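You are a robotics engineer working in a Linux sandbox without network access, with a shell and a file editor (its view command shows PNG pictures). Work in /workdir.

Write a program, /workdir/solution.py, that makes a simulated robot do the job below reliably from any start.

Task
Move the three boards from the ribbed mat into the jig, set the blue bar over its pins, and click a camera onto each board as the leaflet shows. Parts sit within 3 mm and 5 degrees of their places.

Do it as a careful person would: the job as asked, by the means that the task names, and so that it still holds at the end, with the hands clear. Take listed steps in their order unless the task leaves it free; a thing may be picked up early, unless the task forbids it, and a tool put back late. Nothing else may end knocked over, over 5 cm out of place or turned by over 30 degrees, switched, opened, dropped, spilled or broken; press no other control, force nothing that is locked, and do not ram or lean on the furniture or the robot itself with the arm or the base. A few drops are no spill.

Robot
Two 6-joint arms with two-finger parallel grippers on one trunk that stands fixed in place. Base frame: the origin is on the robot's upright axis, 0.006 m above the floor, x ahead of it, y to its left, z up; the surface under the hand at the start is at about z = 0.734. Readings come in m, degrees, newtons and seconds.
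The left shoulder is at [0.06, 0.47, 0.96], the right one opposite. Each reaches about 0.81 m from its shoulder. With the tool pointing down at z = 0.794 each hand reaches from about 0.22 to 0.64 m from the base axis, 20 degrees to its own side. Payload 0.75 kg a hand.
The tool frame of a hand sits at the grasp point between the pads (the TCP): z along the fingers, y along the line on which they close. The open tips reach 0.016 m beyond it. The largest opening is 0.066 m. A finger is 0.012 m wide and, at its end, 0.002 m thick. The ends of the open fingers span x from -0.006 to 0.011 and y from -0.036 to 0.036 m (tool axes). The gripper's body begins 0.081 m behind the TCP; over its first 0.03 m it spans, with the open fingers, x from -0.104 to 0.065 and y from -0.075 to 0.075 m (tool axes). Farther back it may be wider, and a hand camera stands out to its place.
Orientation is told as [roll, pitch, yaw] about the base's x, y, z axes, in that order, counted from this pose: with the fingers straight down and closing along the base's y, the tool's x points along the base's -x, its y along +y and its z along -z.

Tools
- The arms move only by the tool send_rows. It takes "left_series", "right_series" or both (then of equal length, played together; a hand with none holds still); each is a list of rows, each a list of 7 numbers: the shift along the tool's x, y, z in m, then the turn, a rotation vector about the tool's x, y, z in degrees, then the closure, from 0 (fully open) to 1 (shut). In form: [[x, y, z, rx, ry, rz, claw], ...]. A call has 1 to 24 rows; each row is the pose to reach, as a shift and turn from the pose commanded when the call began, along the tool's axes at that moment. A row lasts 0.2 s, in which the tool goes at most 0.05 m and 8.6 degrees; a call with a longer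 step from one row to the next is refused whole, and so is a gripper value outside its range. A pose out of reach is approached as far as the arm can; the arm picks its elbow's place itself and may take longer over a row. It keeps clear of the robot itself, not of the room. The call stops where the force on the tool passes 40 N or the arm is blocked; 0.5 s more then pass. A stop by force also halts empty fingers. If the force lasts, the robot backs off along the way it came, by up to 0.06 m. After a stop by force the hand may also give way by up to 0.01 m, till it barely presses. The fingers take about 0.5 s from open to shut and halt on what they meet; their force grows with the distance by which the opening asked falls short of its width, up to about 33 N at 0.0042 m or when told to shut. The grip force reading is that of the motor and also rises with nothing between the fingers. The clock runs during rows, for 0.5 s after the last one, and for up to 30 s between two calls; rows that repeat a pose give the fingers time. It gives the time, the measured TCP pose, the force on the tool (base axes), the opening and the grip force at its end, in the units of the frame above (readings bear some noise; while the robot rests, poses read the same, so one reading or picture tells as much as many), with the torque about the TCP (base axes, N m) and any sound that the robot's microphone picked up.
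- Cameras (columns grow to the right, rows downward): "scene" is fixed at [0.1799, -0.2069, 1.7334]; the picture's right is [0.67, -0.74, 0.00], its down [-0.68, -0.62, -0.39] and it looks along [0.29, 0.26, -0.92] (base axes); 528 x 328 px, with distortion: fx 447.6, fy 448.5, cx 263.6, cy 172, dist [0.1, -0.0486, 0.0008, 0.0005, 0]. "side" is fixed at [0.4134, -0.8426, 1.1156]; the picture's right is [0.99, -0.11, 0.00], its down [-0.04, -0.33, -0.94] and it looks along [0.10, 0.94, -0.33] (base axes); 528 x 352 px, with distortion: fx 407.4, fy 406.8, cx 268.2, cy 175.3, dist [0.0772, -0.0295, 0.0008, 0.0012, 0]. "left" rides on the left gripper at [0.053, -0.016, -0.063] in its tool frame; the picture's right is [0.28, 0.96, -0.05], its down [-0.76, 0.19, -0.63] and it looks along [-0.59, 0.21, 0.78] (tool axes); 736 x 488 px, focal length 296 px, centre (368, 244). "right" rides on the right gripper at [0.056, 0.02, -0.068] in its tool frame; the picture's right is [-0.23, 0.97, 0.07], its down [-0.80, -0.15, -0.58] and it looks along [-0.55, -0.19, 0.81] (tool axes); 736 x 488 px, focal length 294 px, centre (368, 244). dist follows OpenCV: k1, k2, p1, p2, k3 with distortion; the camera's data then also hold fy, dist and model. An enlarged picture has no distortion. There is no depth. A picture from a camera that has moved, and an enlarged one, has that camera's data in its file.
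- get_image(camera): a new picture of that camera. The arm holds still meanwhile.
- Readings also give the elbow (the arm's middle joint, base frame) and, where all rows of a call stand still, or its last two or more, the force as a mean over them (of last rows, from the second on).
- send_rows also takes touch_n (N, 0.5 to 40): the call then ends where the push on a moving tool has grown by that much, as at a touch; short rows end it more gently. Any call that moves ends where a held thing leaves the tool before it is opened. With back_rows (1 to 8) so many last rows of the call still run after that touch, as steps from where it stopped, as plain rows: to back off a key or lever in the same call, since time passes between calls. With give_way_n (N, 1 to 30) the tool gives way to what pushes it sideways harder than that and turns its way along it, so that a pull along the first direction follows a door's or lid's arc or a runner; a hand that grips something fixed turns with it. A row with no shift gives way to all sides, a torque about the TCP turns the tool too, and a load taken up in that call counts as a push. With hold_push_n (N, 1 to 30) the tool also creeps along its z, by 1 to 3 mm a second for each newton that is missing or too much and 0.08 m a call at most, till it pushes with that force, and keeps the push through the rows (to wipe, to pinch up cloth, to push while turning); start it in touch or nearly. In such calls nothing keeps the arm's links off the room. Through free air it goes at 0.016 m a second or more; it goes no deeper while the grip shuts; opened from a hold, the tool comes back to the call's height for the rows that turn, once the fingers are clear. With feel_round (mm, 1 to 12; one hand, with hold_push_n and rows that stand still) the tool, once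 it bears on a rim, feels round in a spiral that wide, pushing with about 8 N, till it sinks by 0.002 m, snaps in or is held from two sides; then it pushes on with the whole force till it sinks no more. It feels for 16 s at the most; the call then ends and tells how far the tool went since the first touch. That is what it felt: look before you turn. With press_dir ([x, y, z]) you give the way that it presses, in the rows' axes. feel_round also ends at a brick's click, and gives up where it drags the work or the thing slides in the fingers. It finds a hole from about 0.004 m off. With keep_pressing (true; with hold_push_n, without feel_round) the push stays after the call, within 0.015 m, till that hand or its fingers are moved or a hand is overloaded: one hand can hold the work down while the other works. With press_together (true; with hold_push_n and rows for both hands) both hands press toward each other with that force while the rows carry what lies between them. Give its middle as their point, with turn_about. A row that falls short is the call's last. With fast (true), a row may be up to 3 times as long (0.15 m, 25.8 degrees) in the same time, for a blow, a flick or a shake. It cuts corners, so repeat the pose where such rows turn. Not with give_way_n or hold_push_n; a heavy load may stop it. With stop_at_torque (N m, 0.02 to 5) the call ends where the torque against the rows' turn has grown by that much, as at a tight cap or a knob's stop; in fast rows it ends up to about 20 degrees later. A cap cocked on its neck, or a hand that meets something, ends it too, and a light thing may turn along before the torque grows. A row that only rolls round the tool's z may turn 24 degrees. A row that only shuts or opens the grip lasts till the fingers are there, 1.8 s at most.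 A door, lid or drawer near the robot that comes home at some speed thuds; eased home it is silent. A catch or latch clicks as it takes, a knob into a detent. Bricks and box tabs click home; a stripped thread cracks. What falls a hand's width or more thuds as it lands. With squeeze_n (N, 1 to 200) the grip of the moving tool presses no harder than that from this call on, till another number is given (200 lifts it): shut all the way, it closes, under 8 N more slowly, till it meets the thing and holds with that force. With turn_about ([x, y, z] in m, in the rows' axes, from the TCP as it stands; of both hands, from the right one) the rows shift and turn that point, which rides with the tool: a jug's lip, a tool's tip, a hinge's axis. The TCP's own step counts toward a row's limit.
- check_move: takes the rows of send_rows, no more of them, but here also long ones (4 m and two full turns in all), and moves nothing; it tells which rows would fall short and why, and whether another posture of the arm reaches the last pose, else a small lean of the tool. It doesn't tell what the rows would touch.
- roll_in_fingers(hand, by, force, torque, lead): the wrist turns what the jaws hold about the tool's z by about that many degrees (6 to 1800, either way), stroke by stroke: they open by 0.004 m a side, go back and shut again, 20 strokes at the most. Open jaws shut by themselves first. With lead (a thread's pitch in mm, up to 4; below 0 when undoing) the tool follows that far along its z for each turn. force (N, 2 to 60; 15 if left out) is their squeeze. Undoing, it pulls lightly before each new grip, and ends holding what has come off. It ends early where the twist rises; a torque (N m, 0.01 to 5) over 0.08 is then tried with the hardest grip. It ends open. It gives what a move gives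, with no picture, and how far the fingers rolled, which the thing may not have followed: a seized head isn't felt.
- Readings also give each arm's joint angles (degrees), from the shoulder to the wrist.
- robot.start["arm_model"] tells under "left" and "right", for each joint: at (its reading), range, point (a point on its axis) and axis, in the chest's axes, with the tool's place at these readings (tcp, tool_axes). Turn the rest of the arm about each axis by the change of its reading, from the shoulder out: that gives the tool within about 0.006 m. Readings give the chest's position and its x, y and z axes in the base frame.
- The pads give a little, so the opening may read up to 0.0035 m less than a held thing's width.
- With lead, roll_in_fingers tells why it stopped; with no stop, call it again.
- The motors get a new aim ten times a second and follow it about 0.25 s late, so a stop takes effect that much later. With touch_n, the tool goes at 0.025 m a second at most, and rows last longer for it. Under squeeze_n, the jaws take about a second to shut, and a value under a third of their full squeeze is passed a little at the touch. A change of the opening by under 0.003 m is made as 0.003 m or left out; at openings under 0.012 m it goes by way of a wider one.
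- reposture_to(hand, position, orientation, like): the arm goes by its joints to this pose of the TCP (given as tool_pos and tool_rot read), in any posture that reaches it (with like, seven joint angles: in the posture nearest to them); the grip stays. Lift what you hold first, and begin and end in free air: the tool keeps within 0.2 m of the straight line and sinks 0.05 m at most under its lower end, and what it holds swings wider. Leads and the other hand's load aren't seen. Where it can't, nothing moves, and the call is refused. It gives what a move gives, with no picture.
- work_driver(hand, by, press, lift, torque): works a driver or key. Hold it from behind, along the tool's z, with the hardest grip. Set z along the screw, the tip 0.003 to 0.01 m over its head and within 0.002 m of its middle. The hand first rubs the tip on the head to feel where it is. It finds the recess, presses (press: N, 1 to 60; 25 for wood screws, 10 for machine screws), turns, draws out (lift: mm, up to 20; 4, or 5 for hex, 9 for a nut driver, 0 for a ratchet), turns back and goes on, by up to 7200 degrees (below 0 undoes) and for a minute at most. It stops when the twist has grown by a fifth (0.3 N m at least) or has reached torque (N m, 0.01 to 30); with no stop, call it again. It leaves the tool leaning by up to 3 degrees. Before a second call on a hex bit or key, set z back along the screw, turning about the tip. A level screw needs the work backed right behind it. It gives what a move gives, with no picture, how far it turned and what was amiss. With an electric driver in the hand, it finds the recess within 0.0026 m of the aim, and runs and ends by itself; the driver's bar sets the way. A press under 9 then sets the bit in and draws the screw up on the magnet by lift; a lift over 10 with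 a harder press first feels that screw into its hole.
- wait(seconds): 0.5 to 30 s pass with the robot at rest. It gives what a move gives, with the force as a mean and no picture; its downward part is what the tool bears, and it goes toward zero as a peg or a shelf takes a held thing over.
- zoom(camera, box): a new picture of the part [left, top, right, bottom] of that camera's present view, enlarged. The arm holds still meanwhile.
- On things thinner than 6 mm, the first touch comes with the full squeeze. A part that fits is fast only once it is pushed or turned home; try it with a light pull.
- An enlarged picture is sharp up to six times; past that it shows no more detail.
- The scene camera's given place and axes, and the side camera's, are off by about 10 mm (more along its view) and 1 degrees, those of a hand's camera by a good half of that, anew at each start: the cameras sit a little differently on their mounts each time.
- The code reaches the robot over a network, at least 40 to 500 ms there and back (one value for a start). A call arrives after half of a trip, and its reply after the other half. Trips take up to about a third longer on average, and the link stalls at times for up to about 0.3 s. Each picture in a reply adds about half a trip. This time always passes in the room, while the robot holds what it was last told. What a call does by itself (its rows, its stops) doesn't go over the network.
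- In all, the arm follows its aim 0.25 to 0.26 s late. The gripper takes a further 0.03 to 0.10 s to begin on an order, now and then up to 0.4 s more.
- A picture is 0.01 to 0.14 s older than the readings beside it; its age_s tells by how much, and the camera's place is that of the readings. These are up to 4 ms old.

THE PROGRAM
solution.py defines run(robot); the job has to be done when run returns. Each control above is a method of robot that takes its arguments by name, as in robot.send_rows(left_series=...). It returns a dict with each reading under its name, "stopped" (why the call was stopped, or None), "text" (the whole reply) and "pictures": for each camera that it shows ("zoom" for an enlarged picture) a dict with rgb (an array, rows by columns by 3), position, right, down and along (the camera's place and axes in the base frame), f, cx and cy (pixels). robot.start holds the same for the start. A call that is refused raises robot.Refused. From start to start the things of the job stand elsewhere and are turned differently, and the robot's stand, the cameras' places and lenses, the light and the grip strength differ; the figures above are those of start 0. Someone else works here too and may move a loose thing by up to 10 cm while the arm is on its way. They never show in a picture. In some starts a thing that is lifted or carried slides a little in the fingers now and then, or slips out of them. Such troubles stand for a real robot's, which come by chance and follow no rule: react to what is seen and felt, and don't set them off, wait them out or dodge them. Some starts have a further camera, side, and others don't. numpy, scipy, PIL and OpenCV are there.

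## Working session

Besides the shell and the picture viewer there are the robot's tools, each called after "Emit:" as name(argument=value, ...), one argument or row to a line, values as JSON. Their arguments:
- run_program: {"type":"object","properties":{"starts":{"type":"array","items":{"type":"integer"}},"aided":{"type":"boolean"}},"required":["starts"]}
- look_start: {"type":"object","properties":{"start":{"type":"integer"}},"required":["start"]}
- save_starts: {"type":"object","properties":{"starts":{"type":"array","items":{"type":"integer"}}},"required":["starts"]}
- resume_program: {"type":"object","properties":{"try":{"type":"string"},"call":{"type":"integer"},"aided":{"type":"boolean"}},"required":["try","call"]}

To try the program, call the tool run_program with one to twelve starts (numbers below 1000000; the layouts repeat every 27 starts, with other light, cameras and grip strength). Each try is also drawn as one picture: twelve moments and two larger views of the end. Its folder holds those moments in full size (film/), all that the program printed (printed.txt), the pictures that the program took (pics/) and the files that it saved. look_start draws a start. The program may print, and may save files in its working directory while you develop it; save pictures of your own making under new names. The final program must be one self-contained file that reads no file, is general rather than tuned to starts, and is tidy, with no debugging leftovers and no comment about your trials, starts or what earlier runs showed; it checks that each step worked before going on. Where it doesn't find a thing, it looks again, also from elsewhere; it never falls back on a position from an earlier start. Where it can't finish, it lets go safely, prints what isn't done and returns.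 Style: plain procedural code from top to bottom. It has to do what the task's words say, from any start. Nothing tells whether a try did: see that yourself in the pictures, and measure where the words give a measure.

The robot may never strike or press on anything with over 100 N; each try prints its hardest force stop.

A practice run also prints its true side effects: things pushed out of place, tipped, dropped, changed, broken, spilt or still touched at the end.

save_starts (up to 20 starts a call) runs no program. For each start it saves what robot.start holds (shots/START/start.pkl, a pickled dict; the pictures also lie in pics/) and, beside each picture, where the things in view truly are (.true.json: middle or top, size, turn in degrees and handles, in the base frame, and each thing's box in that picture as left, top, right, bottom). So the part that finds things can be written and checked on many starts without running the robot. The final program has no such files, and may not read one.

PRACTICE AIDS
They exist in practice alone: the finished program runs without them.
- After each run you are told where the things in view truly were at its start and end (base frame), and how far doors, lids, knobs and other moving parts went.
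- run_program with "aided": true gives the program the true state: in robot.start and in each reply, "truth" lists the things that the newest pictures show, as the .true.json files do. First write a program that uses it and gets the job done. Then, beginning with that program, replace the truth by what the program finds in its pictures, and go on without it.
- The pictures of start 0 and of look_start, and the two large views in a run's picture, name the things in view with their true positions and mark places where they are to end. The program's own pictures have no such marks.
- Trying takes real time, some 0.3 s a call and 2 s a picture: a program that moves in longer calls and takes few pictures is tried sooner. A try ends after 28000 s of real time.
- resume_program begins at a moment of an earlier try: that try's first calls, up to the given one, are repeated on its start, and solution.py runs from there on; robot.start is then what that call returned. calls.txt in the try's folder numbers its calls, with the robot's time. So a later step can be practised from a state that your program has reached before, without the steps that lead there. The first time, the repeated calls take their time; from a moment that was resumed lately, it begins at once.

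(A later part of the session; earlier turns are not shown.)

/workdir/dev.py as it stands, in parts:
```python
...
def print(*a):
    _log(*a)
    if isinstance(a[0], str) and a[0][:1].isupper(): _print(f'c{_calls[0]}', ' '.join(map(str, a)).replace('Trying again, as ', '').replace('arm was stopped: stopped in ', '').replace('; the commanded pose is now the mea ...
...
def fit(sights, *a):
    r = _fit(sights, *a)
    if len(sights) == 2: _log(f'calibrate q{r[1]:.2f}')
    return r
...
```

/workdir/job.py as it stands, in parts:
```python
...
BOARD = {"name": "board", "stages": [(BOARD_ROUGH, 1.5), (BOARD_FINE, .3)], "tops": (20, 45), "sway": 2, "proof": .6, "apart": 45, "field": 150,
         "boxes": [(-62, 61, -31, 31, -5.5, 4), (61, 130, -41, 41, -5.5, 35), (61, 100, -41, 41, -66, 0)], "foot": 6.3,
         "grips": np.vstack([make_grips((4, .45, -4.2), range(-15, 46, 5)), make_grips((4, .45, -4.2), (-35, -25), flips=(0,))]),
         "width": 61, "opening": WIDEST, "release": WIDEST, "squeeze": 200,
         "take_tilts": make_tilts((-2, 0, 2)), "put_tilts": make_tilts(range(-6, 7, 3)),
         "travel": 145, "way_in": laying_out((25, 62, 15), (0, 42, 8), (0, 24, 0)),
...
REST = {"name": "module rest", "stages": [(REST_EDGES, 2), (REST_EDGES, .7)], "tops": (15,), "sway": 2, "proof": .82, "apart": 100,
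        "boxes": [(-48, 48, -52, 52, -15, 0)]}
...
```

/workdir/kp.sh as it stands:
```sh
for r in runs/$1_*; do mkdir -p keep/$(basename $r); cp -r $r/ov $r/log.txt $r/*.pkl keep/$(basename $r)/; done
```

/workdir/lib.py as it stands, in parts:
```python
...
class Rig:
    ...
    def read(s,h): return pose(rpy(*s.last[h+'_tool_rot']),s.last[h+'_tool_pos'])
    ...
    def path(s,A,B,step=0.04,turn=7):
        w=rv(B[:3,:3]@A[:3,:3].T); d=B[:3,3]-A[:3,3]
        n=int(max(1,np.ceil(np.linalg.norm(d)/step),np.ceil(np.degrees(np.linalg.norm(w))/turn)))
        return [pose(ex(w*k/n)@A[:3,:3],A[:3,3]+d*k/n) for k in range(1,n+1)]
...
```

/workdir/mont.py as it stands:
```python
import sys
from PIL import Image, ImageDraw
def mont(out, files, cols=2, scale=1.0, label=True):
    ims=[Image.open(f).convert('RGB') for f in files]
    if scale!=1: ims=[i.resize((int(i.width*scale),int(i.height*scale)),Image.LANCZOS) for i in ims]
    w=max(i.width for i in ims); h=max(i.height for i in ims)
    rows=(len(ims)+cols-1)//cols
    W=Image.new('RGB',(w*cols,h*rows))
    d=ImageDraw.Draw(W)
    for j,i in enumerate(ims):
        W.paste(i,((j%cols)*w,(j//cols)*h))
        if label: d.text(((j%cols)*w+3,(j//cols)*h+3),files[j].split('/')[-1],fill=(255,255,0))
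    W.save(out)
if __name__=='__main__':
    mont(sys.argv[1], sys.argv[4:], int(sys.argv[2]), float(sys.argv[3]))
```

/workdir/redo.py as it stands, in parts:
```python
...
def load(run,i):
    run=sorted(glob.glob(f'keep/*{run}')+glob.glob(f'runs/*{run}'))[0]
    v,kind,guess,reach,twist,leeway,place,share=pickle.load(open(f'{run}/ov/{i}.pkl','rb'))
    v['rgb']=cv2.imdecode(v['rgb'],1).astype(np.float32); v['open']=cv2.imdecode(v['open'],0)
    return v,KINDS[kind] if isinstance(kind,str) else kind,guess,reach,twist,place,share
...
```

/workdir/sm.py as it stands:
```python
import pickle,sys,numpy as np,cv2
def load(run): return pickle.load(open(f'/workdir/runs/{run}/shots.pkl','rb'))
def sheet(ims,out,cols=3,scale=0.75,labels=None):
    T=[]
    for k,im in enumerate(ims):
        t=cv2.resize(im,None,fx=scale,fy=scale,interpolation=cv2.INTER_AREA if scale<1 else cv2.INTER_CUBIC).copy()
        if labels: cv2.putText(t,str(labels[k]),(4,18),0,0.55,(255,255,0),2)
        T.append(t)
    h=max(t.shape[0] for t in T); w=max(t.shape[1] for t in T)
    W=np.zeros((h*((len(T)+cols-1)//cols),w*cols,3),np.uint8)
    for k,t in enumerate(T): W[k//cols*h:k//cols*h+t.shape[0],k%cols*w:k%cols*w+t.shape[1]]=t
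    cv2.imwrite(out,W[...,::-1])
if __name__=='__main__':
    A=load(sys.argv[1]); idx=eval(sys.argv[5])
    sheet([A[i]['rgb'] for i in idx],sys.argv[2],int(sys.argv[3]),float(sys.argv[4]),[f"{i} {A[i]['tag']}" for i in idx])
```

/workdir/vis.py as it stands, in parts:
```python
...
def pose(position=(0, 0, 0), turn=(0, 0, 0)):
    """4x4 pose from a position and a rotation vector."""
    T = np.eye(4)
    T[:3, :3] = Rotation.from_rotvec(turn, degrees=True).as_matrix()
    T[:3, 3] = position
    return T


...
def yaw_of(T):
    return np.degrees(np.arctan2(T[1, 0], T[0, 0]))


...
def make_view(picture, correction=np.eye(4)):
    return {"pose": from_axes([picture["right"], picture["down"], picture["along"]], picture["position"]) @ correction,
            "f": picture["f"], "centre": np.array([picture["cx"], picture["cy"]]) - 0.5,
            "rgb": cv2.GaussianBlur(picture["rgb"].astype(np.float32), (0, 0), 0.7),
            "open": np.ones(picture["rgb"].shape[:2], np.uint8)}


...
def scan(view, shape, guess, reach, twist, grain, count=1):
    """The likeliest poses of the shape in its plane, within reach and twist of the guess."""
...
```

Emit:
run_program(
  starts=[57,67,69,78,80,58,23,25,55,59],
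)

```text
start 57: the program ran to its end; ended at 917 s after 468 calls; force stops 0; side effects: none; picture: runs/065_start57/film.png
truly, at the start (base frame, m): terminal board middle [0.49, 0.364, 0.757], turned -77.0 degrees; terminal board middle [0.506, 0.283, 0.757], turned 112.0 degrees; terminal board middle [0.564, 0.166, 0.757], turned 97.0 degrees; hold-down bar middle [0.355, -0.035, 0.746], turned 102.0 degrees; scanner camera module middle [0.481, -0.273, 0.755], turned -106.0 degrees; scanner camera module middle [0.466, -0.319, 0.755], turned -111.0 degrees; scanner camera module middle [0.533, -0.287, 0.755], turned -105.0 degrees; scanner camera module middle [0.514, -0.333, 0.755], turned 66.0 degrees; third receipt printer middle [0.469, 0.154, 0.762], turned to -12.9 degrees (shut 0.0, open 40.0); second receipt printer middle [0.417, 0.247, 0.762], turned to -12.9 degrees (shut 0.0, open 40.0); module rest middle [0.499, -0.302, 0.745], turned -108.0 degrees; ribbed foam mat middle [0.551, 0.277, 0.745], turned -74.0 degrees; first receipt printer middle [0.582, 0.385, 0.769], turned to -0.0 degrees (shut 0.0, open 40.0)
truly, at the end (base frame, m): terminal board middle [0.562, 0.058, 0.761], turned -91.0 degrees; terminal board middle [0.561, -0.035, 0.761], turned -91.0 degrees; terminal board middle [0.559, -0.127, 0.761], turned -91.0 degrees; hold-down bar middle [0.513, -0.033, 0.771], turned 89.0 degrees; scanner camera module middle [0.602, 0.05, 0.765], turned -85.0 degrees; scanner camera module middle [0.599, -0.135, 0.765], turned -91.0 degrees; scanner camera module middle [0.599, -0.041, 0.765], turned -88.0 degrees; scanner camera module middle [0.514, -0.333, 0.755], turned 66.0 degrees; module rest middle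 [0.499, -0.302, 0.745], turned -108.0 degrees; ribbed foam mat middle [0.552, 0.277, 0.745], turned -73.0 degrees
truly, parts that move: third receipt printer turns from 0 (shut) to 40 (open) degrees: -12.9 at the start, -85 to -0 on the way, -0 at the end; second receipt printer turns from 0 (shut) to 40 (open) degrees: -12.9 at the start, -85 to 1.4 on the way, -0 at the end; first receipt printer turns from 0 (shut) to 40 (open) degrees: -0 at the start, -85 to -0 on the way, -0 at the end
c367 the camera is not seen on its seat
c419 the camera is not seen on its seat
c468 Not done: camera 1, camera 2
real 767 cpu 114

start 67: the program ran to its end; ended at 1299 s after 598 calls; force stops 0; side effects: none; picture: runs/065_start67/film.png
truly, at the start (base frame, m): terminal board middle [0.431, 0.408, 0.754], turned 102.0 degrees; terminal board middle [0.494, 0.324, 0.754], turned 93.0 degrees; terminal board middle [0.504, 0.249, 0.754], turned -85.0 degrees; hold-down bar middle [0.329, -0.07, 0.743], turned -32.0 degrees; scanner camera module middle [0.44, -0.258, 0.752], turned -63.0 degrees; scanner camera module middle [0.435, -0.302, 0.752], turned 96.0 degrees; scanner camera module middle [0.491, -0.265, 0.752], turned -99.0 degrees; scanner camera module middle [0.482, -0.311, 0.752], turned -110.0 degrees; second receipt printer middle [0.398, 0.321, 0.759], turned to -12.9 degrees (shut 0.0, open 40.0); first receipt printer middle [0.337, 0.388, 0.759], turned to -12.9 degrees (shut 0.0, open 40.0); module rest middle [0.46, -0.284, 0.742], turned -99.0 degrees; third receipt printer middle [0.598, 0.257, 0.767], turned to 0.0 degrees (shut 0.0, open 40.0); ribbed foam mat middle [0.505, 0.347, 0.742], turned -72.0 degrees
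truly, at the end (base frame, m): terminal board middle [0.554, -0.095, 0.758], turned -88.0 degrees; terminal board middle [0.552, -0.003, 0.758], turned -89.0 degrees; terminal board middle [0.549, 0.09, 0.758], turned -88.0 degrees; hold-down bar middle [0.504, -0.003, 0.768], turned -89.0 degrees; scanner camera module middle [0.44, -0.258, 0.752], turned -63.0 degrees; scanner camera module middle [0.594, -0.101, 0.762], turned -89.0 degrees; scanner camera module middle [0.592, -0.009, 0.762], turned -86.0 degrees; scanner camera module middle [0.589, 0.084, 0.762], turned -89.0 degrees; ribbed foam mat middle [0.506, 0.347, 0.742], turned -72.0 degrees; module rest middle [0.46, -0.284, 0.742], turned -99.0 degrees
truly, parts that move: second receipt printer turns from 0 (shut) to 40 (open) degrees: -12.9 at the start, -85 to 0.4 on the way, -0 at the end; first receipt printer turns from 0 (shut) to 40 (open) degrees: -12.9 at the start, -85 to 0 on the way, 0 at the end; third receipt printer turns from 0 (shut) to 40 (open) degrees: 0 at the start, -85 to 0 on the way, -0 at the end
c82 the left row 6 (left hand): the held thing left the tool
c103 the left row 12 (left hand): the held thing left the tool
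c463 the hand did not get to its goal
c598 Done.
real 1069 cpu 148

start 69: the program ran to its end; ended at 1146 s after 601 calls; force stops 0; side effects: none; picture: runs/065_start69/film.png
truly, at the start (base frame, m): terminal board middle [0.469, 0.46, 0.768], turned 101.0 degrees; terminal board middle [0.478, 0.382, 0.768], turned 101.0 degrees; terminal board middle [0.511, 0.27, 0.768], turned 93.0 degrees; hold-down bar middle [0.341, -0.012, 0.757], turned -106.0 degrees; scanner camera module middle [0.455, -0.2, 0.766], turned 97.0 degrees; scanner camera module middle [0.455, -0.253, 0.766], turned -81.0 degrees; scanner camera module middle [0.51, -0.203, 0.766], turned 83.0 degrees; scanner camera module middle [0.505, -0.252, 0.766], turned -98.0 degrees; third receipt printer middle [0.415, 0.267, 0.773], turned to -12.9 degrees (shut 0.0, open 40.0); second receipt printer middle [0.383, 0.365, 0.773], turned to -12.9 degrees (shut 0.0, open 40.0); ribbed foam mat middle [0.518, 0.379, 0.755], turned -83.0 degrees; first receipt printer middle [0.374, 0.443, 0.773], turned to -12.9 degrees (shut 0.0, open 40.0); module rest middle [0.479, -0.226, 0.756], turned -95.0 degrees; carton of card readers middle [0.83, 0.337, 0.831], turned -95.0 degrees
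truly, at the end (base frame, m): terminal board middle [0.567, 0.095, 0.772], turned -89.0 degrees; terminal board middle [0.569, 0.002, 0.772], turned -89.0 degrees; terminal board middle [0.571, -0.089, 0.772], turned -89.0 degrees; hold-down bar middle [0.521, 0.002, 0.782], turned -89.0 degrees; scanner camera module middle [0.456, -0.205, 0.766], turned 96.0 degrees; scanner camera module middle [0.456, -0.257, 0.766], turned -81.0 degrees; scanner camera module middle [0.511, -0.208, 0.766], turned 83.0 degrees; scanner camera module middle [0.506, -0.258, 0.766], turned -99.0 degrees; ribbed foam mat middle [0.519, 0.379, 0.755], turned -82.0 degrees; module rest middle [0.48, -0.231, 0.756], turned -96.0 degrees
truly, parts that move: third receipt printer turns from 0 (shut) to 40 (open) degrees: -12.9 at the start, -85 to 0.4 on the way, -0 at the end; second receipt printer turns from 0 (shut) to 40 (open) degrees: -12.9 at the start, -85 to -0 on the way, -0 at the end; first receipt printer turns from 0 (shut) to 40 (open) degrees: -12.9 at the start, -85 to -0 on the way, -0 at the end
c267 the hand did not get to its goal
c303 the bar is not seen on its seat
c360 the bar is not seen on its seat
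c382 the bar was not seen where it was expected
c426 the hand did not get to its goal
c432 the left row 12 (left hand): the held thing left the tool
c461 the bar was not seen where it was expected
c464 the left row 10 (left hand): the held thing left the tool
c492 the left row 4 (left hand): the held thing left the tool
c522 the left row 4 (left hand): the held thing left the tool
c586 the bar is not seen on its seat
c599 the bar was not seen where it was expected
c599 Giving up, as no bar could be put in its place
c601 Not done: the bar, camera 1, camera 2, camera 3
real 927 cpu 120

start 78: the program ran to its end; ended at 1520 s after 704 calls; force stops 0; side effects: none; picture: runs/065_start78/film.png
truly, at the start (base frame, m): terminal board middle [0.527, 0.359, 0.752], turned 95.0 degrees; terminal board middle [0.563, 0.25, 0.752], turned 99.0 degrees; terminal board middle [0.544, 0.154, 0.752], turned -71.0 degrees; hold-down bar middle [0.38, -0.06, 0.741], turned -93.0 degrees; scanner camera module middle [0.461, -0.276, 0.75], turned -137.0 degrees; scanner camera module middle [0.422, -0.308, 0.75], turned -141.0 degrees; scanner camera module middle [0.495, -0.311, 0.75], turned 38.0 degrees; scanner camera module middle [0.456, -0.347, 0.75], turned -153.0 degrees; module rest middle [0.459, -0.31, 0.74], turned -138.0 degrees; second receipt printer middle [0.468, 0.236, 0.757], turned to -12.9 degrees (shut 0.0, open 40.0); first receipt printer middle [0.431, 0.351, 0.757], turned to -12.9 degrees (shut 0.0, open 40.0)
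truly, at the end (base frame, m): terminal board middle [0.561, 0.012, 0.756], turned -85.0 degrees; terminal board middle [0.568, -0.08, 0.756], turned -85.0 degrees; terminal board middle [0.576, -0.172, 0.756], turned -85.0 degrees; hold-down bar middle [0.521, -0.083, 0.766], turned -85.0 degrees; scanner camera module middle [0.601, 0.008, 0.76], turned -90.0 degrees; scanner camera module middle [0.422, -0.308, 0.75], turned -141.0 degrees; scanner camera module middle [0.495, -0.311, 0.75], turned 38.0 degrees; scanner camera module middle [0.456, -0.347, 0.75], turned -153.0 degrees; first receipt printer middle [0.654, 0.026, 0.768], turned to -0.0 degrees (shut 0.0, open 40.0); second receipt printer middle [0.663, -0.075, 0.768], turned to -0.0 degrees (shut 0.0, open 40.0); third receipt printer middle [0.67, -0.166, 0.768], turned to -0.0 degrees (shut 0.0, open 40.0); ribbed foam mat middle [0.584, 0.256, 0.739], turned -86.0 degrees; camera leaflet middle [0.831, -0.102, 0.865], turned -84.0 degrees; carton of card readers middle [0.812, 0.242, 0.815], turned -53.0 degrees; carton of shield cans middle [0.81, 0.245, 0.76], turned -48.0 degrees; module rest middle [0.459, -0.31, 0.74], turned -138.0 degrees
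truly, parts that move: second receipt printer turns from 0 (shut) to 40 (open) degrees: -12.9 at the start, -85 to 0.2 on the way, -0 at the end; first receipt printer turns from 0 (shut) to 40 (open) degrees: -12.9 at the start, -85 to 0.3 on the way, -0 at the end; third receipt printer turns from 0 (shut) to 40 (open) degrees: 0 at the start, -85 to 0.6 on the way, -0 at the end
c387 the camera is not seen on its seat
c467 the camera is not seen on its seat
c545 the camera is not seen on its seat
c627 the camera is not seen on its seat
c671 the camera is not seen on its seat
c694 the camera is not in the fingers
^^
  File "solution.py", line 1428, in bring
    checkpoint(cell, kind['name']); return _bring(cell, kind, *a)
                                           ~~~~~~^^^^^^^^^^^^^^^^
  File "solution.py", line 1267, in bring
    thing["seat"] = way["seat"]
                    ~~~^^^^^^^^
KeyError: 'seat'

real 1197 cpu 174

start 80: the program ran to its end; ended at 1237 s after 515 calls; force stops 0; side effects: none; picture: runs/065_start80/film.png
truly, at the start (base frame, m): terminal board middle [0.376, 0.375, 0.76], turned 92.0 degrees; terminal board middle [0.395, 0.284, 0.76], turned 99.0 degrees; terminal board middle [0.418, 0.162, 0.76], turned 111.0 degrees; hold-down bar middle [0.406, -0.052, 0.749], turned -87.0 degrees; scanner camera module middle [0.479, -0.276, 0.758], turned -85.0 degrees; scanner camera module middle [0.497, -0.324, 0.758], turned -74.0 degrees; scanner camera module middle [0.531, -0.26, 0.758], turned -81.0 degrees; scanner camera module middle [0.546, -0.307, 0.758], turned -72.0 degrees; third receipt printer middle [0.328, 0.129, 0.765], turned to -12.8 degrees (shut 0.0, open 40.0); second receipt printer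 middle [0.3, 0.27, 0.765], turned to -12.9 degrees (shut 0.0, open 40.0); ribbed foam mat middle [0.421, 0.278, 0.747], turned -81.0 degrees; first receipt printer middle [0.28, 0.373, 0.765], turned to -12.8 degrees (shut 0.0, open 40.0)
truly, at the end (base frame, m): terminal board middle [0.544, 0.086, 0.764], turned -86.0 degrees; terminal board middle [0.556, -0.098, 0.764], turned -86.0 degrees; terminal board middle [0.55, -0.006, 0.764], turned -86.0 degrees; hold-down bar middle [0.502, -0.01, 0.774], turned -86.0 degrees; scanner camera module middle [0.584, 0.082, 0.768], turned -86.0 degrees; scanner camera module middle [0.497, -0.324, 0.758], turned -74.0 degrees; scanner camera module middle [0.59, -0.011, 0.768], turned -85.0 degrees; scanner camera module middle [0.596, -0.102, 0.768], turned -87.0 degrees; ribbed foam mat middle [0.422, 0.278, 0.747], turned -81.0 degrees; module rest middle [0.514, -0.291, 0.748], turned -71.0 degrees
truly, parts that move: third receipt printer turns from 0 (shut) to 40 (open) degrees: -12.8 at the start, -85 to 0.8 on the way, -0 at the end; second receipt printer turns from 0 (shut) to 40 (open) degrees: -12.9 at the start, -85 to 0.5 on the way, -0 at the end; first receipt printer turns from 0 (shut) to 40 (open) degrees: -12.8 at the start, -85 to -0 on the way, -0 at the end
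c276 the bar is not seen on its seat
c515 Done.
real 953 cpu 133

start 58: the program ran to its end; ended at 280 s after 151 calls; force stops 13, the hardest at 53 N; side effects: cam sample is still touched; picture: runs/065_start58/film.png
truly, at the start (base frame, m): terminal board middle [0.461, 0.45, 0.763], turned 119.0 degrees; terminal board middle [0.493, 0.359, 0.763], turned 114.0 degrees; terminal board middle [0.524, 0.255, 0.763], turned -44.0 degrees; hold-down bar middle [0.333, 0.098, 0.752], turned -89.0 degrees; scanner camera module middle [0.544, -0.205, 0.761], turned 42.0 degrees; scanner camera module middle [0.53, -0.25, 0.761], turned -111.0 degrees; scanner camera module middle [0.596, -0.218, 0.761], turned -117.0 degrees; scanner camera module middle [0.578, -0.261, 0.761], turned 63.0 degrees; second receipt printer middle [0.405, 0.322, 0.768], turned to -12.9 degrees (shut 0.0, open 40.0); first receipt printer middle [0.376, 0.405, 0.768], turned to -12.9 degrees (shut 0.0, open 40.0); third receipt printer middle [0.589, 0.323, 0.775], turned to 0.0 degrees (shut 0.0, open 40.0); ribbed foam mat middle [0.525, 0.366, 0.75], turned -78.0 degrees; module rest middle [0.563, -0.233, 0.751], turned -108.0 degrees
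truly, at the end (base frame, m): terminal board middle [0.461, 0.45, 0.763], turned 119.0 degrees; terminal board middle [0.536, 0.107, 0.767], turned -84.0 degrees; terminal board middle [0.546, 0.016, 0.767], turned -84.0 degrees; hold-down bar middle [0.333, 0.098, 0.752], turned -89.0 degrees; scanner camera module middle [0.544, -0.205, 0.761], turned 42.0 degrees; scanner camera module middle [0.53, -0.25, 0.761], turned -111.0 degrees; scanner camera module middle [0.596, -0.218, 0.761], turned -117.0 degrees; scanner camera module middle [0.578, -0.261, 0.761], turned 63.0 degrees; module rest middle [0.563, -0.233, 0.751], turned -108.0 degrees; carton of coin cells middle [0.851, -0.274, 0.771], turned -115.0 degrees; carton of aerial films middle [0.85, -0.278, 0.826], turned -120.0 degrees; carton of sim holders middle [0.848, -0.282, 0.881], turned -125.0 degrees; first receipt printer middle [0.376, 0.405, 0.768], turned to -12.9 degrees (shut 0.0, open 40.0); carton of flex cables middle [0.907, -0.458, 0.771], turned -83.0 degrees; ribbed foam mat middle [0.525, 0.366, 0.75], turned -78.0 degrees; third receipt printer middle [0.639, 0.028, 0.779], turned to -0.0 degrees (shut 0.0, open 40.0)
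truly, parts that move: second receipt printer turns from 0 (shut) to 40 (open) degrees: -12.9 at the start, -85 to 0.8 on the way, -0 at the end; first receipt printer turns from 0 (shut) to 40 (open) degrees: -12.9 at the start, -12.9 to -12.9 on the way, -12.9 at the end; third receipt printer turns from 0 (shut) to 40 (open) degrees: 0 at the start, -85 to 0.8 on the way, -0 at the end
c139 the right row 9 (right hand): the force on the tool passed its limit at 50 N (the readings are from 
c140 the right row 9 (right hand): the force on the tool passed its limit at 40 N (the readings are from 
c141 the right row 9 (right hand): the force on the tool passed its limit at 43 N (the readings are from 
c142 the right row 9 (right hand): the force on the tool passed its limit at 49 N (the readings are from 
c143 the right row 11 (right hand): the force on the tool passed its limit at 40 N (the readings are from
c144 the right row 10 (right hand): the force on the tool passed its limit at 40 N (the readings are from
c145 the right row 8 (right hand): the force on the tool passed its limit at 46 N (the readings are from 
c146 the right row 8 (right hand): the force on the tool passed its limit at 51 N (the readings are from 
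c147 the right row 9 (right hand): the force on the tool passed its limit at 44 N (the readings are from 
c148 the right row 8 (right hand): the force on the tool passed its limit at 47 N (the readings are from 
c149 the right row 8 (right hand): the force on the tool passed its limit at 53 N (the readings are from 
c150 the right row 7 (right hand): the force on the tool passed its limit at 49 N (the readings are from 
c150 Giving up, as no board could be put in its place
c151 The hands are not clear, as the right row 8 (right hand): the force on the tool passed its limit at 
c151 Not done: board 3, the bar, camera 1, camera 2, camera 3
real 223 cpu 27

start 23: the program ran to its end; ended at 75 s after 42 calls; force stops 0; side effects: none; picture: runs/065_start23/film.png
truly, at the start (base frame, m): terminal board middle [0.619, 0.233, 0.751], turned -133.0 degrees; terminal board middle [0.542, 0.173, 0.751], turned 33.0 degrees; terminal board middle [0.484, 0.077, 0.751], turned 42.0 degrees; hold-down bar middle [0.36, -0.241, 0.74], turned 93.0 degrees; scanner camera module middle [0.448, -0.419, 0.749], turned -114.0 degrees; scanner camera module middle [0.413, -0.453, 0.749], turned -145.0 degrees; scanner camera module middle [0.489, -0.447, 0.749], turned 30.0 degrees; scanner camera module middle [0.458, -0.485, 0.749], turned -142.0 degrees; module rest middle [0.455, -0.453, 0.739], turned -128.0 degrees; third receipt printer middle [0.422, 0.15, 0.756], turned to -12.7 degrees (shut 0.0, open 40.0); second receipt printer middle [0.491, 0.254, 0.756], turned to -12.9 degrees (shut 0.0, open 40.0); camera leaflet middle [0.778, -0.288, 0.864], turned -99.0 degrees; ribbed foam mat middle [0.577, 0.145, 0.738], turned -135.0 degrees
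truly, at the end (base frame, m): terminal board middle [0.619, 0.233, 0.751], turned -133.0 degrees; terminal board middle [0.542, 0.173, 0.751], turned 33.0 degrees; terminal board middle [0.484, 0.077, 0.751], turned 42.0 degrees; hold-down bar middle [0.36, -0.241, 0.74], turned 93.0 degrees; scanner camera module middle [0.448, -0.419, 0.749], turned -114.0 degrees; scanner camera module middle [0.413, -0.453, 0.749], turned -145.0 degrees; scanner camera module middle [0.489, -0.447, 0.749], turned 30.0 degrees; scanner camera module middle [0.458, -0.485, 0.749], turned -142.0 degrees; module rest middle [0.455, -0.453, 0.739], turned -128.0 degrees; second receipt printer middle [0.491, 0.254, 0.756], turned to -12.9 degrees (shut 0.0, open 40.0); carton of sim holders middle [0.714, -0.618, 0.869], turned -88.0 degrees; third receipt printer middle [0.422, 0.15, 0.756], turned to -12.7 degrees (shut 0.0, open 40.0); carton of aerial films middle [0.713, -0.614, 0.814], turned -83.0 degrees
truly, parts that move: third receipt printer turns from 0 (shut) to 40 (open) degrees: -12.7 at the start, -12.7 to -12.7 on the way, -12.7 at the end; second receipt printer turns from 0 (shut) to 40 (open) degrees: -12.9 at the start, -12.9 to -12.9 on the way, -12.9 at the end; first receipt printer turns from 0 (shut) to 40 (open) degrees: -0 at the start, -0 to -0 on the way, -0 at the end
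c41 Giving up, as not all things were found
c42 Not done: board 1, board 2, board 3, the bar, camera 1, camera 2, camera 3
real 68 cpu 13

start 25: the program ran to its end; ended at 1009 s after 442 calls; force stops 0; side effects: none; picture: runs/065_start25/film.png
truly, at the start (base frame, m): terminal board middle [0.507, 0.274, 0.761], turned 63.0 degrees; terminal board middle [0.464, 0.189, 0.761], turned 81.0 degrees; terminal board middle [0.466, 0.077, 0.761], turned 82.0 degrees; hold-down bar middle [0.332, -0.301, 0.75], turned 74.0 degrees; scanner camera module middle [0.479, -0.419, 0.759], turned 106.0 degrees; scanner camera module middle [0.495, -0.467, 0.759], turned -74.0 degrees; scanner camera module middle [0.533, -0.402, 0.759], turned -88.0 degrees; scanner camera module middle [0.539, -0.448, 0.759], turned 97.0 degrees; third receipt printer middle [0.371, 0.091, 0.766], turned to -12.9 degrees (shut 0.0, open 40.0); second receipt printer middle [0.37, 0.205, 0.766], turned to -12.9 degrees (shut 0.0, open 40.0); module rest middle [0.512, -0.434, 0.749], turned -71.0 degrees; ribbed foam mat middle [0.508, 0.168, 0.749], turned -111.0 degrees; first receipt printer middle [0.422, 0.319, 0.766], turned to -12.9 degrees (shut 0.0, open 40.0); camera leaflet middle [0.784, -0.269, 0.874], turned -95.0 degrees; carton of sim holders middle [0.78, -0.584, 0.879], turned -109.0 degrees
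truly, at the end (base frame, m): terminal board middle [0.503, -0.281, 0.765], turned -98.0 degrees; terminal board middle [0.514, -0.19, 0.765], turned -97.0 degrees; terminal board middle [0.526, -0.099, 0.765], turned -98.0 degrees; hold-down bar middle [0.467, -0.183, 0.775], turned 83.0 degrees; scanner camera module middle [0.553, -0.202, 0.769], turned -97.0 degrees; scanner camera module middle [0.541, -0.294, 0.769], turned -97.0 degrees; scanner camera module middle [0.533, -0.402, 0.759], turned -88.0 degrees; scanner camera module middle [0.564, -0.111, 0.769], turned -98.0 degrees; module rest middle [0.511, -0.434, 0.749], turned -71.0 degrees; first receipt printer middle [0.597, -0.29, 0.777], turned to -0.0 degrees (shut 0.0, open 40.0)
truly, parts that move: third receipt printer turns from 0 (shut) to 40 (open) degrees: -12.9 at the start, -85 to 1.8 on the way, -0 at the end; second receipt printer turns from 0 (shut) to 40 (open) degrees: -12.9 at the start, -85 to 2.2 on the way, -0 at the end; first receipt printer turns from 0 (shut) to 40 (open) degrees: -12.9 at the start, -85 to 1.7 on the way, -0 at the end
c442 Done.
real 784 cpu 95

start 55: the program ran to its end; ended at 1218 s after 525 calls; force stops 0; side effects: none; picture: runs/065_start55/film.png
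truly, at the start (base frame, m): terminal board middle [0.411, 0.338, 0.768], turned -77.0 degrees; terminal board middle [0.417, 0.236, 0.768], turned 95.0 degrees; terminal board middle [0.432, 0.141, 0.768], turned -83.0 degrees; hold-down bar middle [0.378, -0.149, 0.757], turned -116.0 degrees; scanner camera module middle [0.562, -0.287, 0.766], turned 123.0 degrees; scanner camera module middle [0.595, -0.331, 0.766], turned -43.0 degrees; scanner camera module middle [0.611, -0.255, 0.766], turned -57.0 degrees; scanner camera module middle [0.636, -0.3, 0.766], turned -58.0 degrees; second receipt printer middle [0.322, 0.228, 0.773], turned to -12.9 degrees (shut 0.0, open 40.0); third receipt printer middle [0.526, 0.151, 0.781], turned to 0.0 degrees (shut 0.0, open 40.0); ribbed foam mat middle [0.46, 0.254, 0.756], turned -79.0 degrees; first receipt printer middle [0.503, 0.358, 0.781], turned to -0.0 degrees (shut 0.0, open 40.0); module rest middle [0.6, -0.292, 0.756], turned -57.0 degrees
truly, at the end (base frame, m): terminal board middle [0.557, -0.053, 0.772], turned -85.0 degrees; terminal board middle [0.565, -0.145, 0.772], turned -85.0 degrees; terminal board middle [0.548, 0.039, 0.772], turned -85.0 degrees; hold-down bar middle [0.509, -0.057, 0.782], turned -85.0 degrees; scanner camera module middle [0.589, 0.036, 0.776], turned -87.0 degrees; scanner camera module middle [0.597, -0.057, 0.776], turned -85.0 degrees; scanner camera module middle [0.605, -0.149, 0.776], turned -85.0 degrees; scanner camera module middle [0.608, -0.115, 0.779], turned -137.0 degrees; ribbed foam mat middle [0.461, 0.254, 0.756], turned -79.0 degrees; module rest middle [0.6, -0.292, 0.756], turned -57.0 degrees
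truly, parts that move: second receipt printer turns from 0 (shut) to 40 (open) degrees: -12.9 at the start, -85 to 3 on the way, -0 at the end; third receipt printer turns from 0 (shut) to 40 (open) degrees: 0 at the start, -85 to 0.2 on the way, -0 at the end; first receipt printer turns from 0 (shut) to 40 (open) degrees: -0 at the start, -85 to 5.2 on the way, -0 at the end
c87 the left row 16 (left hand): the held thing left the tool
c458 the right row 13 (right hand): the held thing left the tool
c525 Done.
real 971 cpu 131

start 59: the program ran to its end; ended at 1202 s after 567 calls; force stops 1, the hardest at 40 N; side effects: none; picture: runs/065_start59/film.png
truly, at the start (base frame, m): terminal board middle [0.403, 0.427, 0.755], turned 129.0 degrees; terminal board middle [0.457, 0.343, 0.755], turned 120.0 degrees; terminal board middle [0.516, 0.266, 0.755], turned 123.0 degrees; hold-down bar middle [0.399, -0.064, 0.744], turned -86.0 degrees; scanner camera module middle [0.483, -0.265, 0.753], turned -54.0 degrees; scanner camera module middle [0.512, -0.303, 0.753], turned 140.0 degrees; scanner camera module middle [0.516, -0.231, 0.753], turned 145.0 degrees; scanner camera module middle [0.551, -0.267, 0.753], turned 124.0 degrees; third receipt printer middle [0.436, 0.215, 0.764], turned to -6.1 degrees (shut 0.0, open 40.0); second receipt printer middle [0.373, 0.295, 0.76], turned to -12.9 degrees (shut 0.0, open 40.0); first receipt printer middle [0.328, 0.367, 0.76], turned to -12.9 degrees (shut 0.0, open 40.0); ribbed foam mat middle [0.481, 0.38, 0.742], turned -49.0 degrees
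truly, at the end (base frame, m): terminal board middle [0.517, 0.118, 0.759], turned -85.0 degrees; terminal board middle [0.525, 0.026, 0.759], turned -85.0 degrees; terminal board middle [0.534, -0.066, 0.759], turned -85.0 degrees; hold-down bar middle [0.478, 0.021, 0.769], turned -85.0 degrees; scanner camera module middle [0.574, -0.071, 0.763], turned -85.0 degrees; scanner camera module middle [0.558, 0.114, 0.763], turned -85.0 degrees; scanner camera module middle [0.566, 0.022, 0.763], turned -83.0 degrees; scanner camera module middle [0.551, -0.267, 0.753], turned 124.0 degrees; ribbed foam mat middle [0.482, 0.38, 0.742], turned -49.0 degrees; module rest middle [0.516, -0.268, 0.743], turned -47.0 degrees
truly, parts that move: third receipt printer turns from 0 (shut) to 40 (open) degrees: -6.1 at the start, -85 to 1.7 on the way, -0 at the end; second receipt printer turns from 0 (shut) to 40 (open) degrees: -12.9 at the start, -85 to 0.2 on the way, -0 at the end; first receipt printer turns from 0 (shut) to 40 (open) degrees: -12.9 at the start, -85 to 0.1 on the way, -0 at the end
c441 the left row 5 (left hand): the force on the tool passed its limit at 40 N (the readings are from af
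c483 the hand did not get to its goal
c567 Done.
real 1016 cpu 180
```

```bash
cd /workdir && sh kp.sh 065; head -12 keep/065_start58/log.txt | cut -c1-120| tr -s ' '; sed -n '/state 13[0-9] board/,$p' keep/065_start58/log.txt | cut -c1-140 | tr -s ' ' | head -8; echo; cut -c1-100 keep/065_start23/log.txt | tr -s ' ' | head -24; python mont.py v/a.png 2 0.9 runs/065_start58/film/$(ls runs/065_start58/film | tail -1) runs/065_start23/film/$(ls runs/065_start23/film | head -1)
```

```text
calibrate q0.86
calibrate q1.00
 #1 c11 board discover r7.5 q0.96 d[-0.8 0.1 1.1] [-1.4 3.3 -0.9]
 #2 c12 board discover r7.5 q0.87 d[ 0.5 -0.1 0.6] [ 3.5 -1.6 0.5]
 #3 c13 bar discover r(45, 10) q0.84 d[16.9 0. 0.6] [0. 0.9 0. ]
 #4 c14 bar12 discover r(45, 10) q0.34 d[2.6 1.9 2.8] [ 0.3 -0.1 179.9]
 #5 c15 bar16 discover r(45, 10) q0.17 d[ 16.7 -14. 1.1] [0. 0.1 0.1]
 #6 c19 board discover r7.5 q0.82 d[ 9.2 -4.8 -11.9] [ 3.2 -2.6 1.9]
 #7 c20 module rest discover r10 q1.00 d[ 0.2 0.7 -1.4] [-0. 0.9 0.2]
 #8 c23 jig discover r15 q0.87 d[1.7 0.1 0.4] [ 0.2 -0.3 179.9]
== state 23 board cpu 8
plan board [509.3 232.3 757.5] cost 4.1 left lean 10 flip 

calibrate q0.98
calibrate q0.99
 #1 c11 board discover r7.5 q0.86 d[ 3.2 3.6 -7.6] [2.1 0.9 0.6]
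 #2 c12 board discover r7.5 q0.94 d[-2.5 -1. -3.8] [-2.3 -1.1 0.6]
 #3 c13 board discover r7.5 q0.89 d[-3.2 0.3 -5.1] [-2.6 0.1 -0.3]
 #4 c19 bar discover r(45, 10) q0.98 d[ 2.5 -2.7 -9.4] [ 0. -1.1 0.3]
 #5 c20 bar12 discover r(45, 10) q0.49 d[-0.1 1.7 0.4] [ 0.4 0.1 -179.8]
 #6 c21 bar16 discover r(45, 10) q0.45 d[ 2. -2.7 -9.2] [ 0.7 -1.6 0.5]
 #7 c24 jig discover r15 q0.87 d[ 0.4 -0.1 0.5] [ 1.4 -2.4 -179.8]
 #8 c35 module rest discover r10 q0.68 d[ 0.4 -0.4 0.7] [ 0.2 0.8 -179.8]
Giving up, as not all things were found
Not done: board 1, board 2, board 3, the bar, camera 1, camera 2, camera 3
```

View /workdir/runs/065_start58/film.png

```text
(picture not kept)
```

```bash
cd /workdir && ls runs/065_start23/pics | grep png | tr '\n' ' '; grep -n "^REST_EDGES" -A4 vis.py; python mont.py v/a.png 3 0.6 runs/065_start23/ov/8.jpg $(ls runs/065_start23/pics/*.png | sed -n '9,20p' | grep -E "01[58]|02[36]|034" )
```

```text
000_left.png 000_right.png 000_scene.png 000_side.png 006_left.png 007_zoom.png 009_right.png 010_zoom.png 012_zoom.png 014_zoom.png 015_zoom.png 016_zoom.png 020_zoom.png 023_zoom.png 024_zoom.png 025_zoom.png 026_zoom.png 029_zoom.png 030_zoom.png 034_zoom.png 036_zoom.png 039_zoom.png 043_zoom.png 044_zoom.png 048_zoom.png 052_zoom.png 125:REST_EDGES = patch(-48, 48, -52, 52, 0, LIGHT, 4)
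126-
127-# ---------------------------------------------------------------- finding shapes in pictures
128-
129-NARROWING = np.array([3, 2, 1.4, 1, 1])
```

View /workdir/v/a.png

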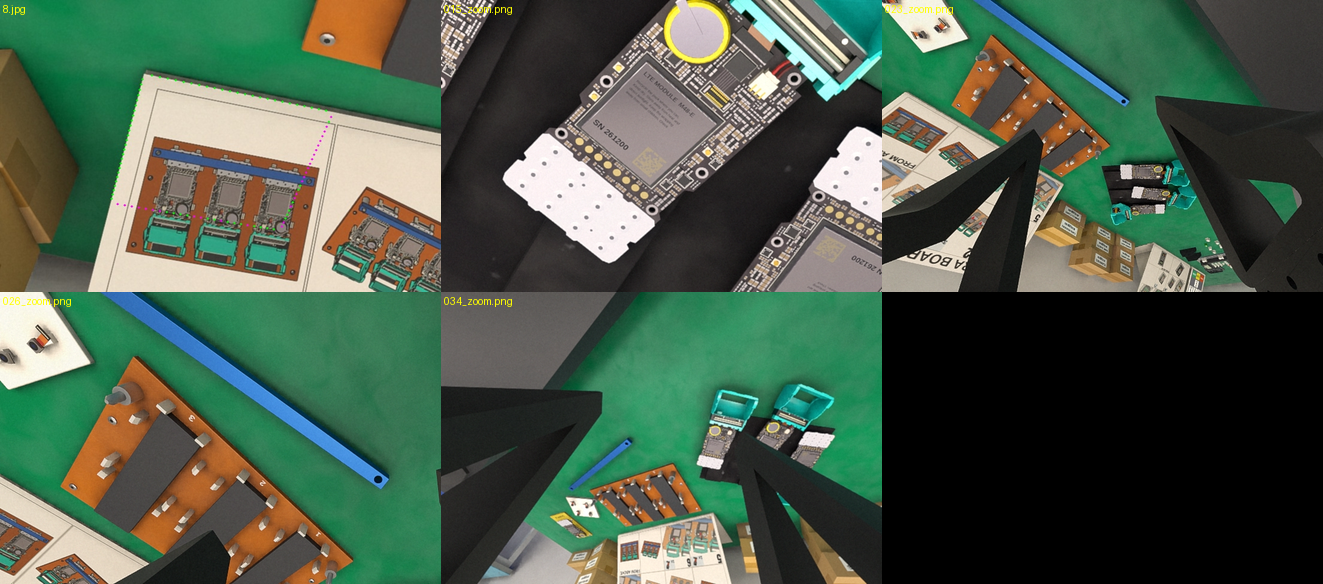

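```bash
cd /workdir && python mont.py v/a.png 3 0.6 runs/065_start23/pics/{020,029,043,052}_zoom.png runs/065_start58/pics/012_zoom.png runs/065_start58/ov/6.jpg
```

```text
(no output)
```

View /workdir/v/a.png

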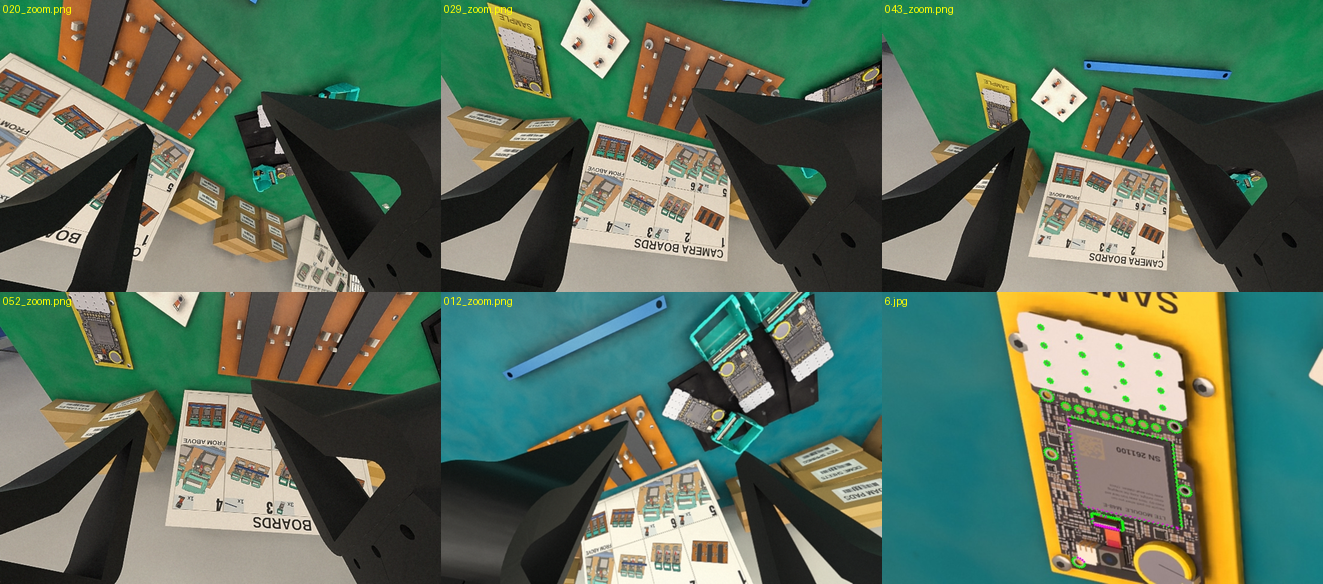

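```bash
cd /workdir && ls runs; cat runs/065_start23/pics/029_zoom.json | head -c 600; echo; sed -n 1,32p runs/065_start23/calls.txt | cut -c1-60 | tr '\n' ';' | head -c 900; ls runs/065_start23
```

```text
003_start0
004_start0
005_start10
006_start10
007_start10
008_start10
010_start10
011_start10
012_start0
012_start13
012_start3
013_start0
013_start13
013_start3
014_start13
014_start3
015_start13
016_start0
017_start0
018_start0
019_start0
020_start0
021_start0
022_start0
023_start0
024_start0
025_start0
026_start0
026_start10
027_start14
027_start21
028_start21
029_start21
030_start21
031_start10
031_start13
031_start14
031_start26
032_start13
032_start14
032_start15
032_start24
032_start26
032_start3
033_start3
034_start3
035_start12
035_start13
035_start15
035_start20
035_start24
035_start3
035_start6
035_start8
036_start12
037_start12
038_start12
039_start0
039_start1
039_start15
039_start2
039_start24
039_start4
039_start5
039_start7
040_start12
041_start12
042_start12
043_start12
044_start12
045_start12
046_start12
047_start12
048_start12
049_start12
050_start12
051_start12
052_start29
052_start30
052_start31
052_start35
052_start40
052_start42
052_start51
052_start53
053_start51
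054_start51
055_start51
056_start51
057_start51
058_start11
058_start16
058_start17
058_start18
058_start19
058_start22
058_start30
058_start31
058_start40
058_start9
059_start11
060_start11
061_start11
062_start11
063_start19
064_start19
065_start23
065_start25
065_start55
065_start57
065_start58
065_start59
065_start67
065_start69
065_start78
065_start80
{"position": [0.3714, -0.3196, 1.1052], "right": [-0.0356, 0.9959, 0.0835], "down": [0.7547, -0.028, 0.6555], "along": [0.6551, 0.0864, -0.7506], "f": 266.6, "cx": 368.0, "cy": 244.0, "age_s": 0.032}
1 0.8 s reposture_to;2 5.5 s send_rows;3 6.4 s reposture_to;4 9.4 s send_rows;5 9.6 s get_image;6 10.8 s zoom;7 11.1 s get_image;8 12.1 s zoom;9 15.7 s send_rows;10 15.9 s zoom;11 16.4 s zoom;12 16.8 s zoom;13 17.1 s zoom;14 23.2 s send_rows;15 27.5 s send_rows;16 27.6 s zoom;17 32.5 s send_rows;18 32.6 s zoom;19 33.6 s zoom;20 34.0 s zoom;21 34.6 s zoom;22 38.5 s send_rows;23 38.6 s zoom;24 39.2 s zoom;25 43.1 s send_rows;26 47.1 s send_rows;27 47.3 s zoom;28 49.7 s send_rows;29 49.8 s zoom;30 53.0 s send_rows;31 53.2 s zoom;32 55.8 s send_rows;calls.txt
film
film.png
log.txt
moves.pkl
ov
pics
printed.txt
solution.py
```

```bash
cd /workdir && cat > sv.py <<'E'
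"""collect the survey views of all runs that still have pics: surveys.pkl = (run, name, view, things)"""
from redo import *
import json,re,os
S=pickle.load(open('surveys.pkl','rb')) if os.path.exists('surveys.pkl') else []; have={s[0] for s in S}
for d in sorted(glob.glob('runs/0[3-9]*')):
    if d[5:] in have or not os.path.exists(d+'/pics/000_scene.png') or not os.path.exists(d+'/log.txt'): continue
    f=sorted(glob.glob(d+'/state*.pkl'),key=lambda s:int(re.findall(r'\d+',s)[-1]))
    things=[(t['kind'],t['place']) for t in pickle.load(open(f[0],'rb'))['things']] if f else []
    for p in sorted(glob.glob(d+'/pics/0[0-5]?_zoom.json')):
        j=json.load(open(p))
        if j['f']<360 and j['position'][2]>1.08: S.append((d[5:],p[-13:-10],dict(j,png=open(p[:-4]+'png','rb').read()),things))
pickle.dump(S,open('surveys.pkl','wb')); print(len(S),len({s[0] for s in S}))
E
python sv.py; cat > t.py <<'E'
from redo import *
S=pickle.load(open('surveys.pkl','rb'))
def view(j): return make_view(dict(j,rgb=cv2.imdecode(np.frombuffer(j['png'],np.uint8),1)[...,::-1]))
for run,n,pt,kind in (('065_start23','029',(500,-340),REST),('065_start23','043',(380,-380),REST),('065_start58','012',(490,230),BOARD)):
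    v=view([s for s in S if s[:2]==(run,n)][0][2]); shape,grain=kind['stages'][0]; print(run,n)
    for g in scan(v,shape,pose((*pt,740+kind['tops'][0])),300,180,grain*1.5,8):
        p,q=fit([(v,shape)],g,grain*np.array([4,3,2,1.4,1]),(15,15,8,kind['sway'],2,10)); print('  ',g[:3,3],p[:3,3],round(yaw_of(p)),round(q,2))
E
python t.py
```

```text
166 55
065_start23 029
   [ 425. -409.  755.] [ 431.3 -410.   755. ] -131 0.38
   [ 656. -424.  755.] [ 659.5 -423.1  752.6] 64 0.52
   [ 455. -277.  755.] [ 453.  -278.6  753.1] -16 0.5
   [ 764. -472.  755.] [ 763.  -472.6  755.9] 68 0.6
   [ 473. -532.  755.] [ 470.9 -532.   754.5] 77 0.36
   [ 731. -163.  755.] [ 733.7 -162.5  752.3] 162 0.57
   [ 722. -454.  755.] [ 723.  -452.4  754.3] 159 0.52
   [ 653. -274.  755.] [ 653.5 -274.6  755.5] -127 0.41
065_start23 043
   [ 413. -419.  755.] [ 419.6 -420.3  755.6] -133 0.46
   [ 641. -428.  755.] [ 637.1 -425.4  759.1] -110 0.76
   [ 413. -560.  755.] [ 414.4 -561.3  753.6] -105 0.42
   [ 650. -515.  755.] [ 655.5 -517.8  750.7] 72 0.42
   [ 446. -284.  755.] [ 446.7 -288.   757. ] -18 0.46
   [ 674. -326.  755.] [ 674.6 -327.4  754.2] 71 0.57
   [ 446. -446.  755.] [ 447.8 -446.1  755.4] -132 0.18
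   [ 611. -149.  755.] [ 612.2 -151.   756.7] -19 0.46
065_start58 012
   [514.8 236.8 760. ] [516.3 238.9 758. ] 52 0.85
   [474.2 338.  760. ] [477.5 340.4 749.8] -152 0.67
   [431.5 410.  760. ] [434.3 411.1 756.3] -143 0.3
   [503.5 464.  760. ] [505.2 465.6 756.4] 33 0.32
   [553. 374. 760.] [553.3 381.4 751.5] 30 0.49
   [559.8 324.5 760. ] [559.4 322.4 762.1] -148 0.47
   [463. 167. 760.] [459.2 168.9 763. ] -128 0.56
   [539.5 270.5 760. ] [538.2 271.6 762.4] -127 0.44
```

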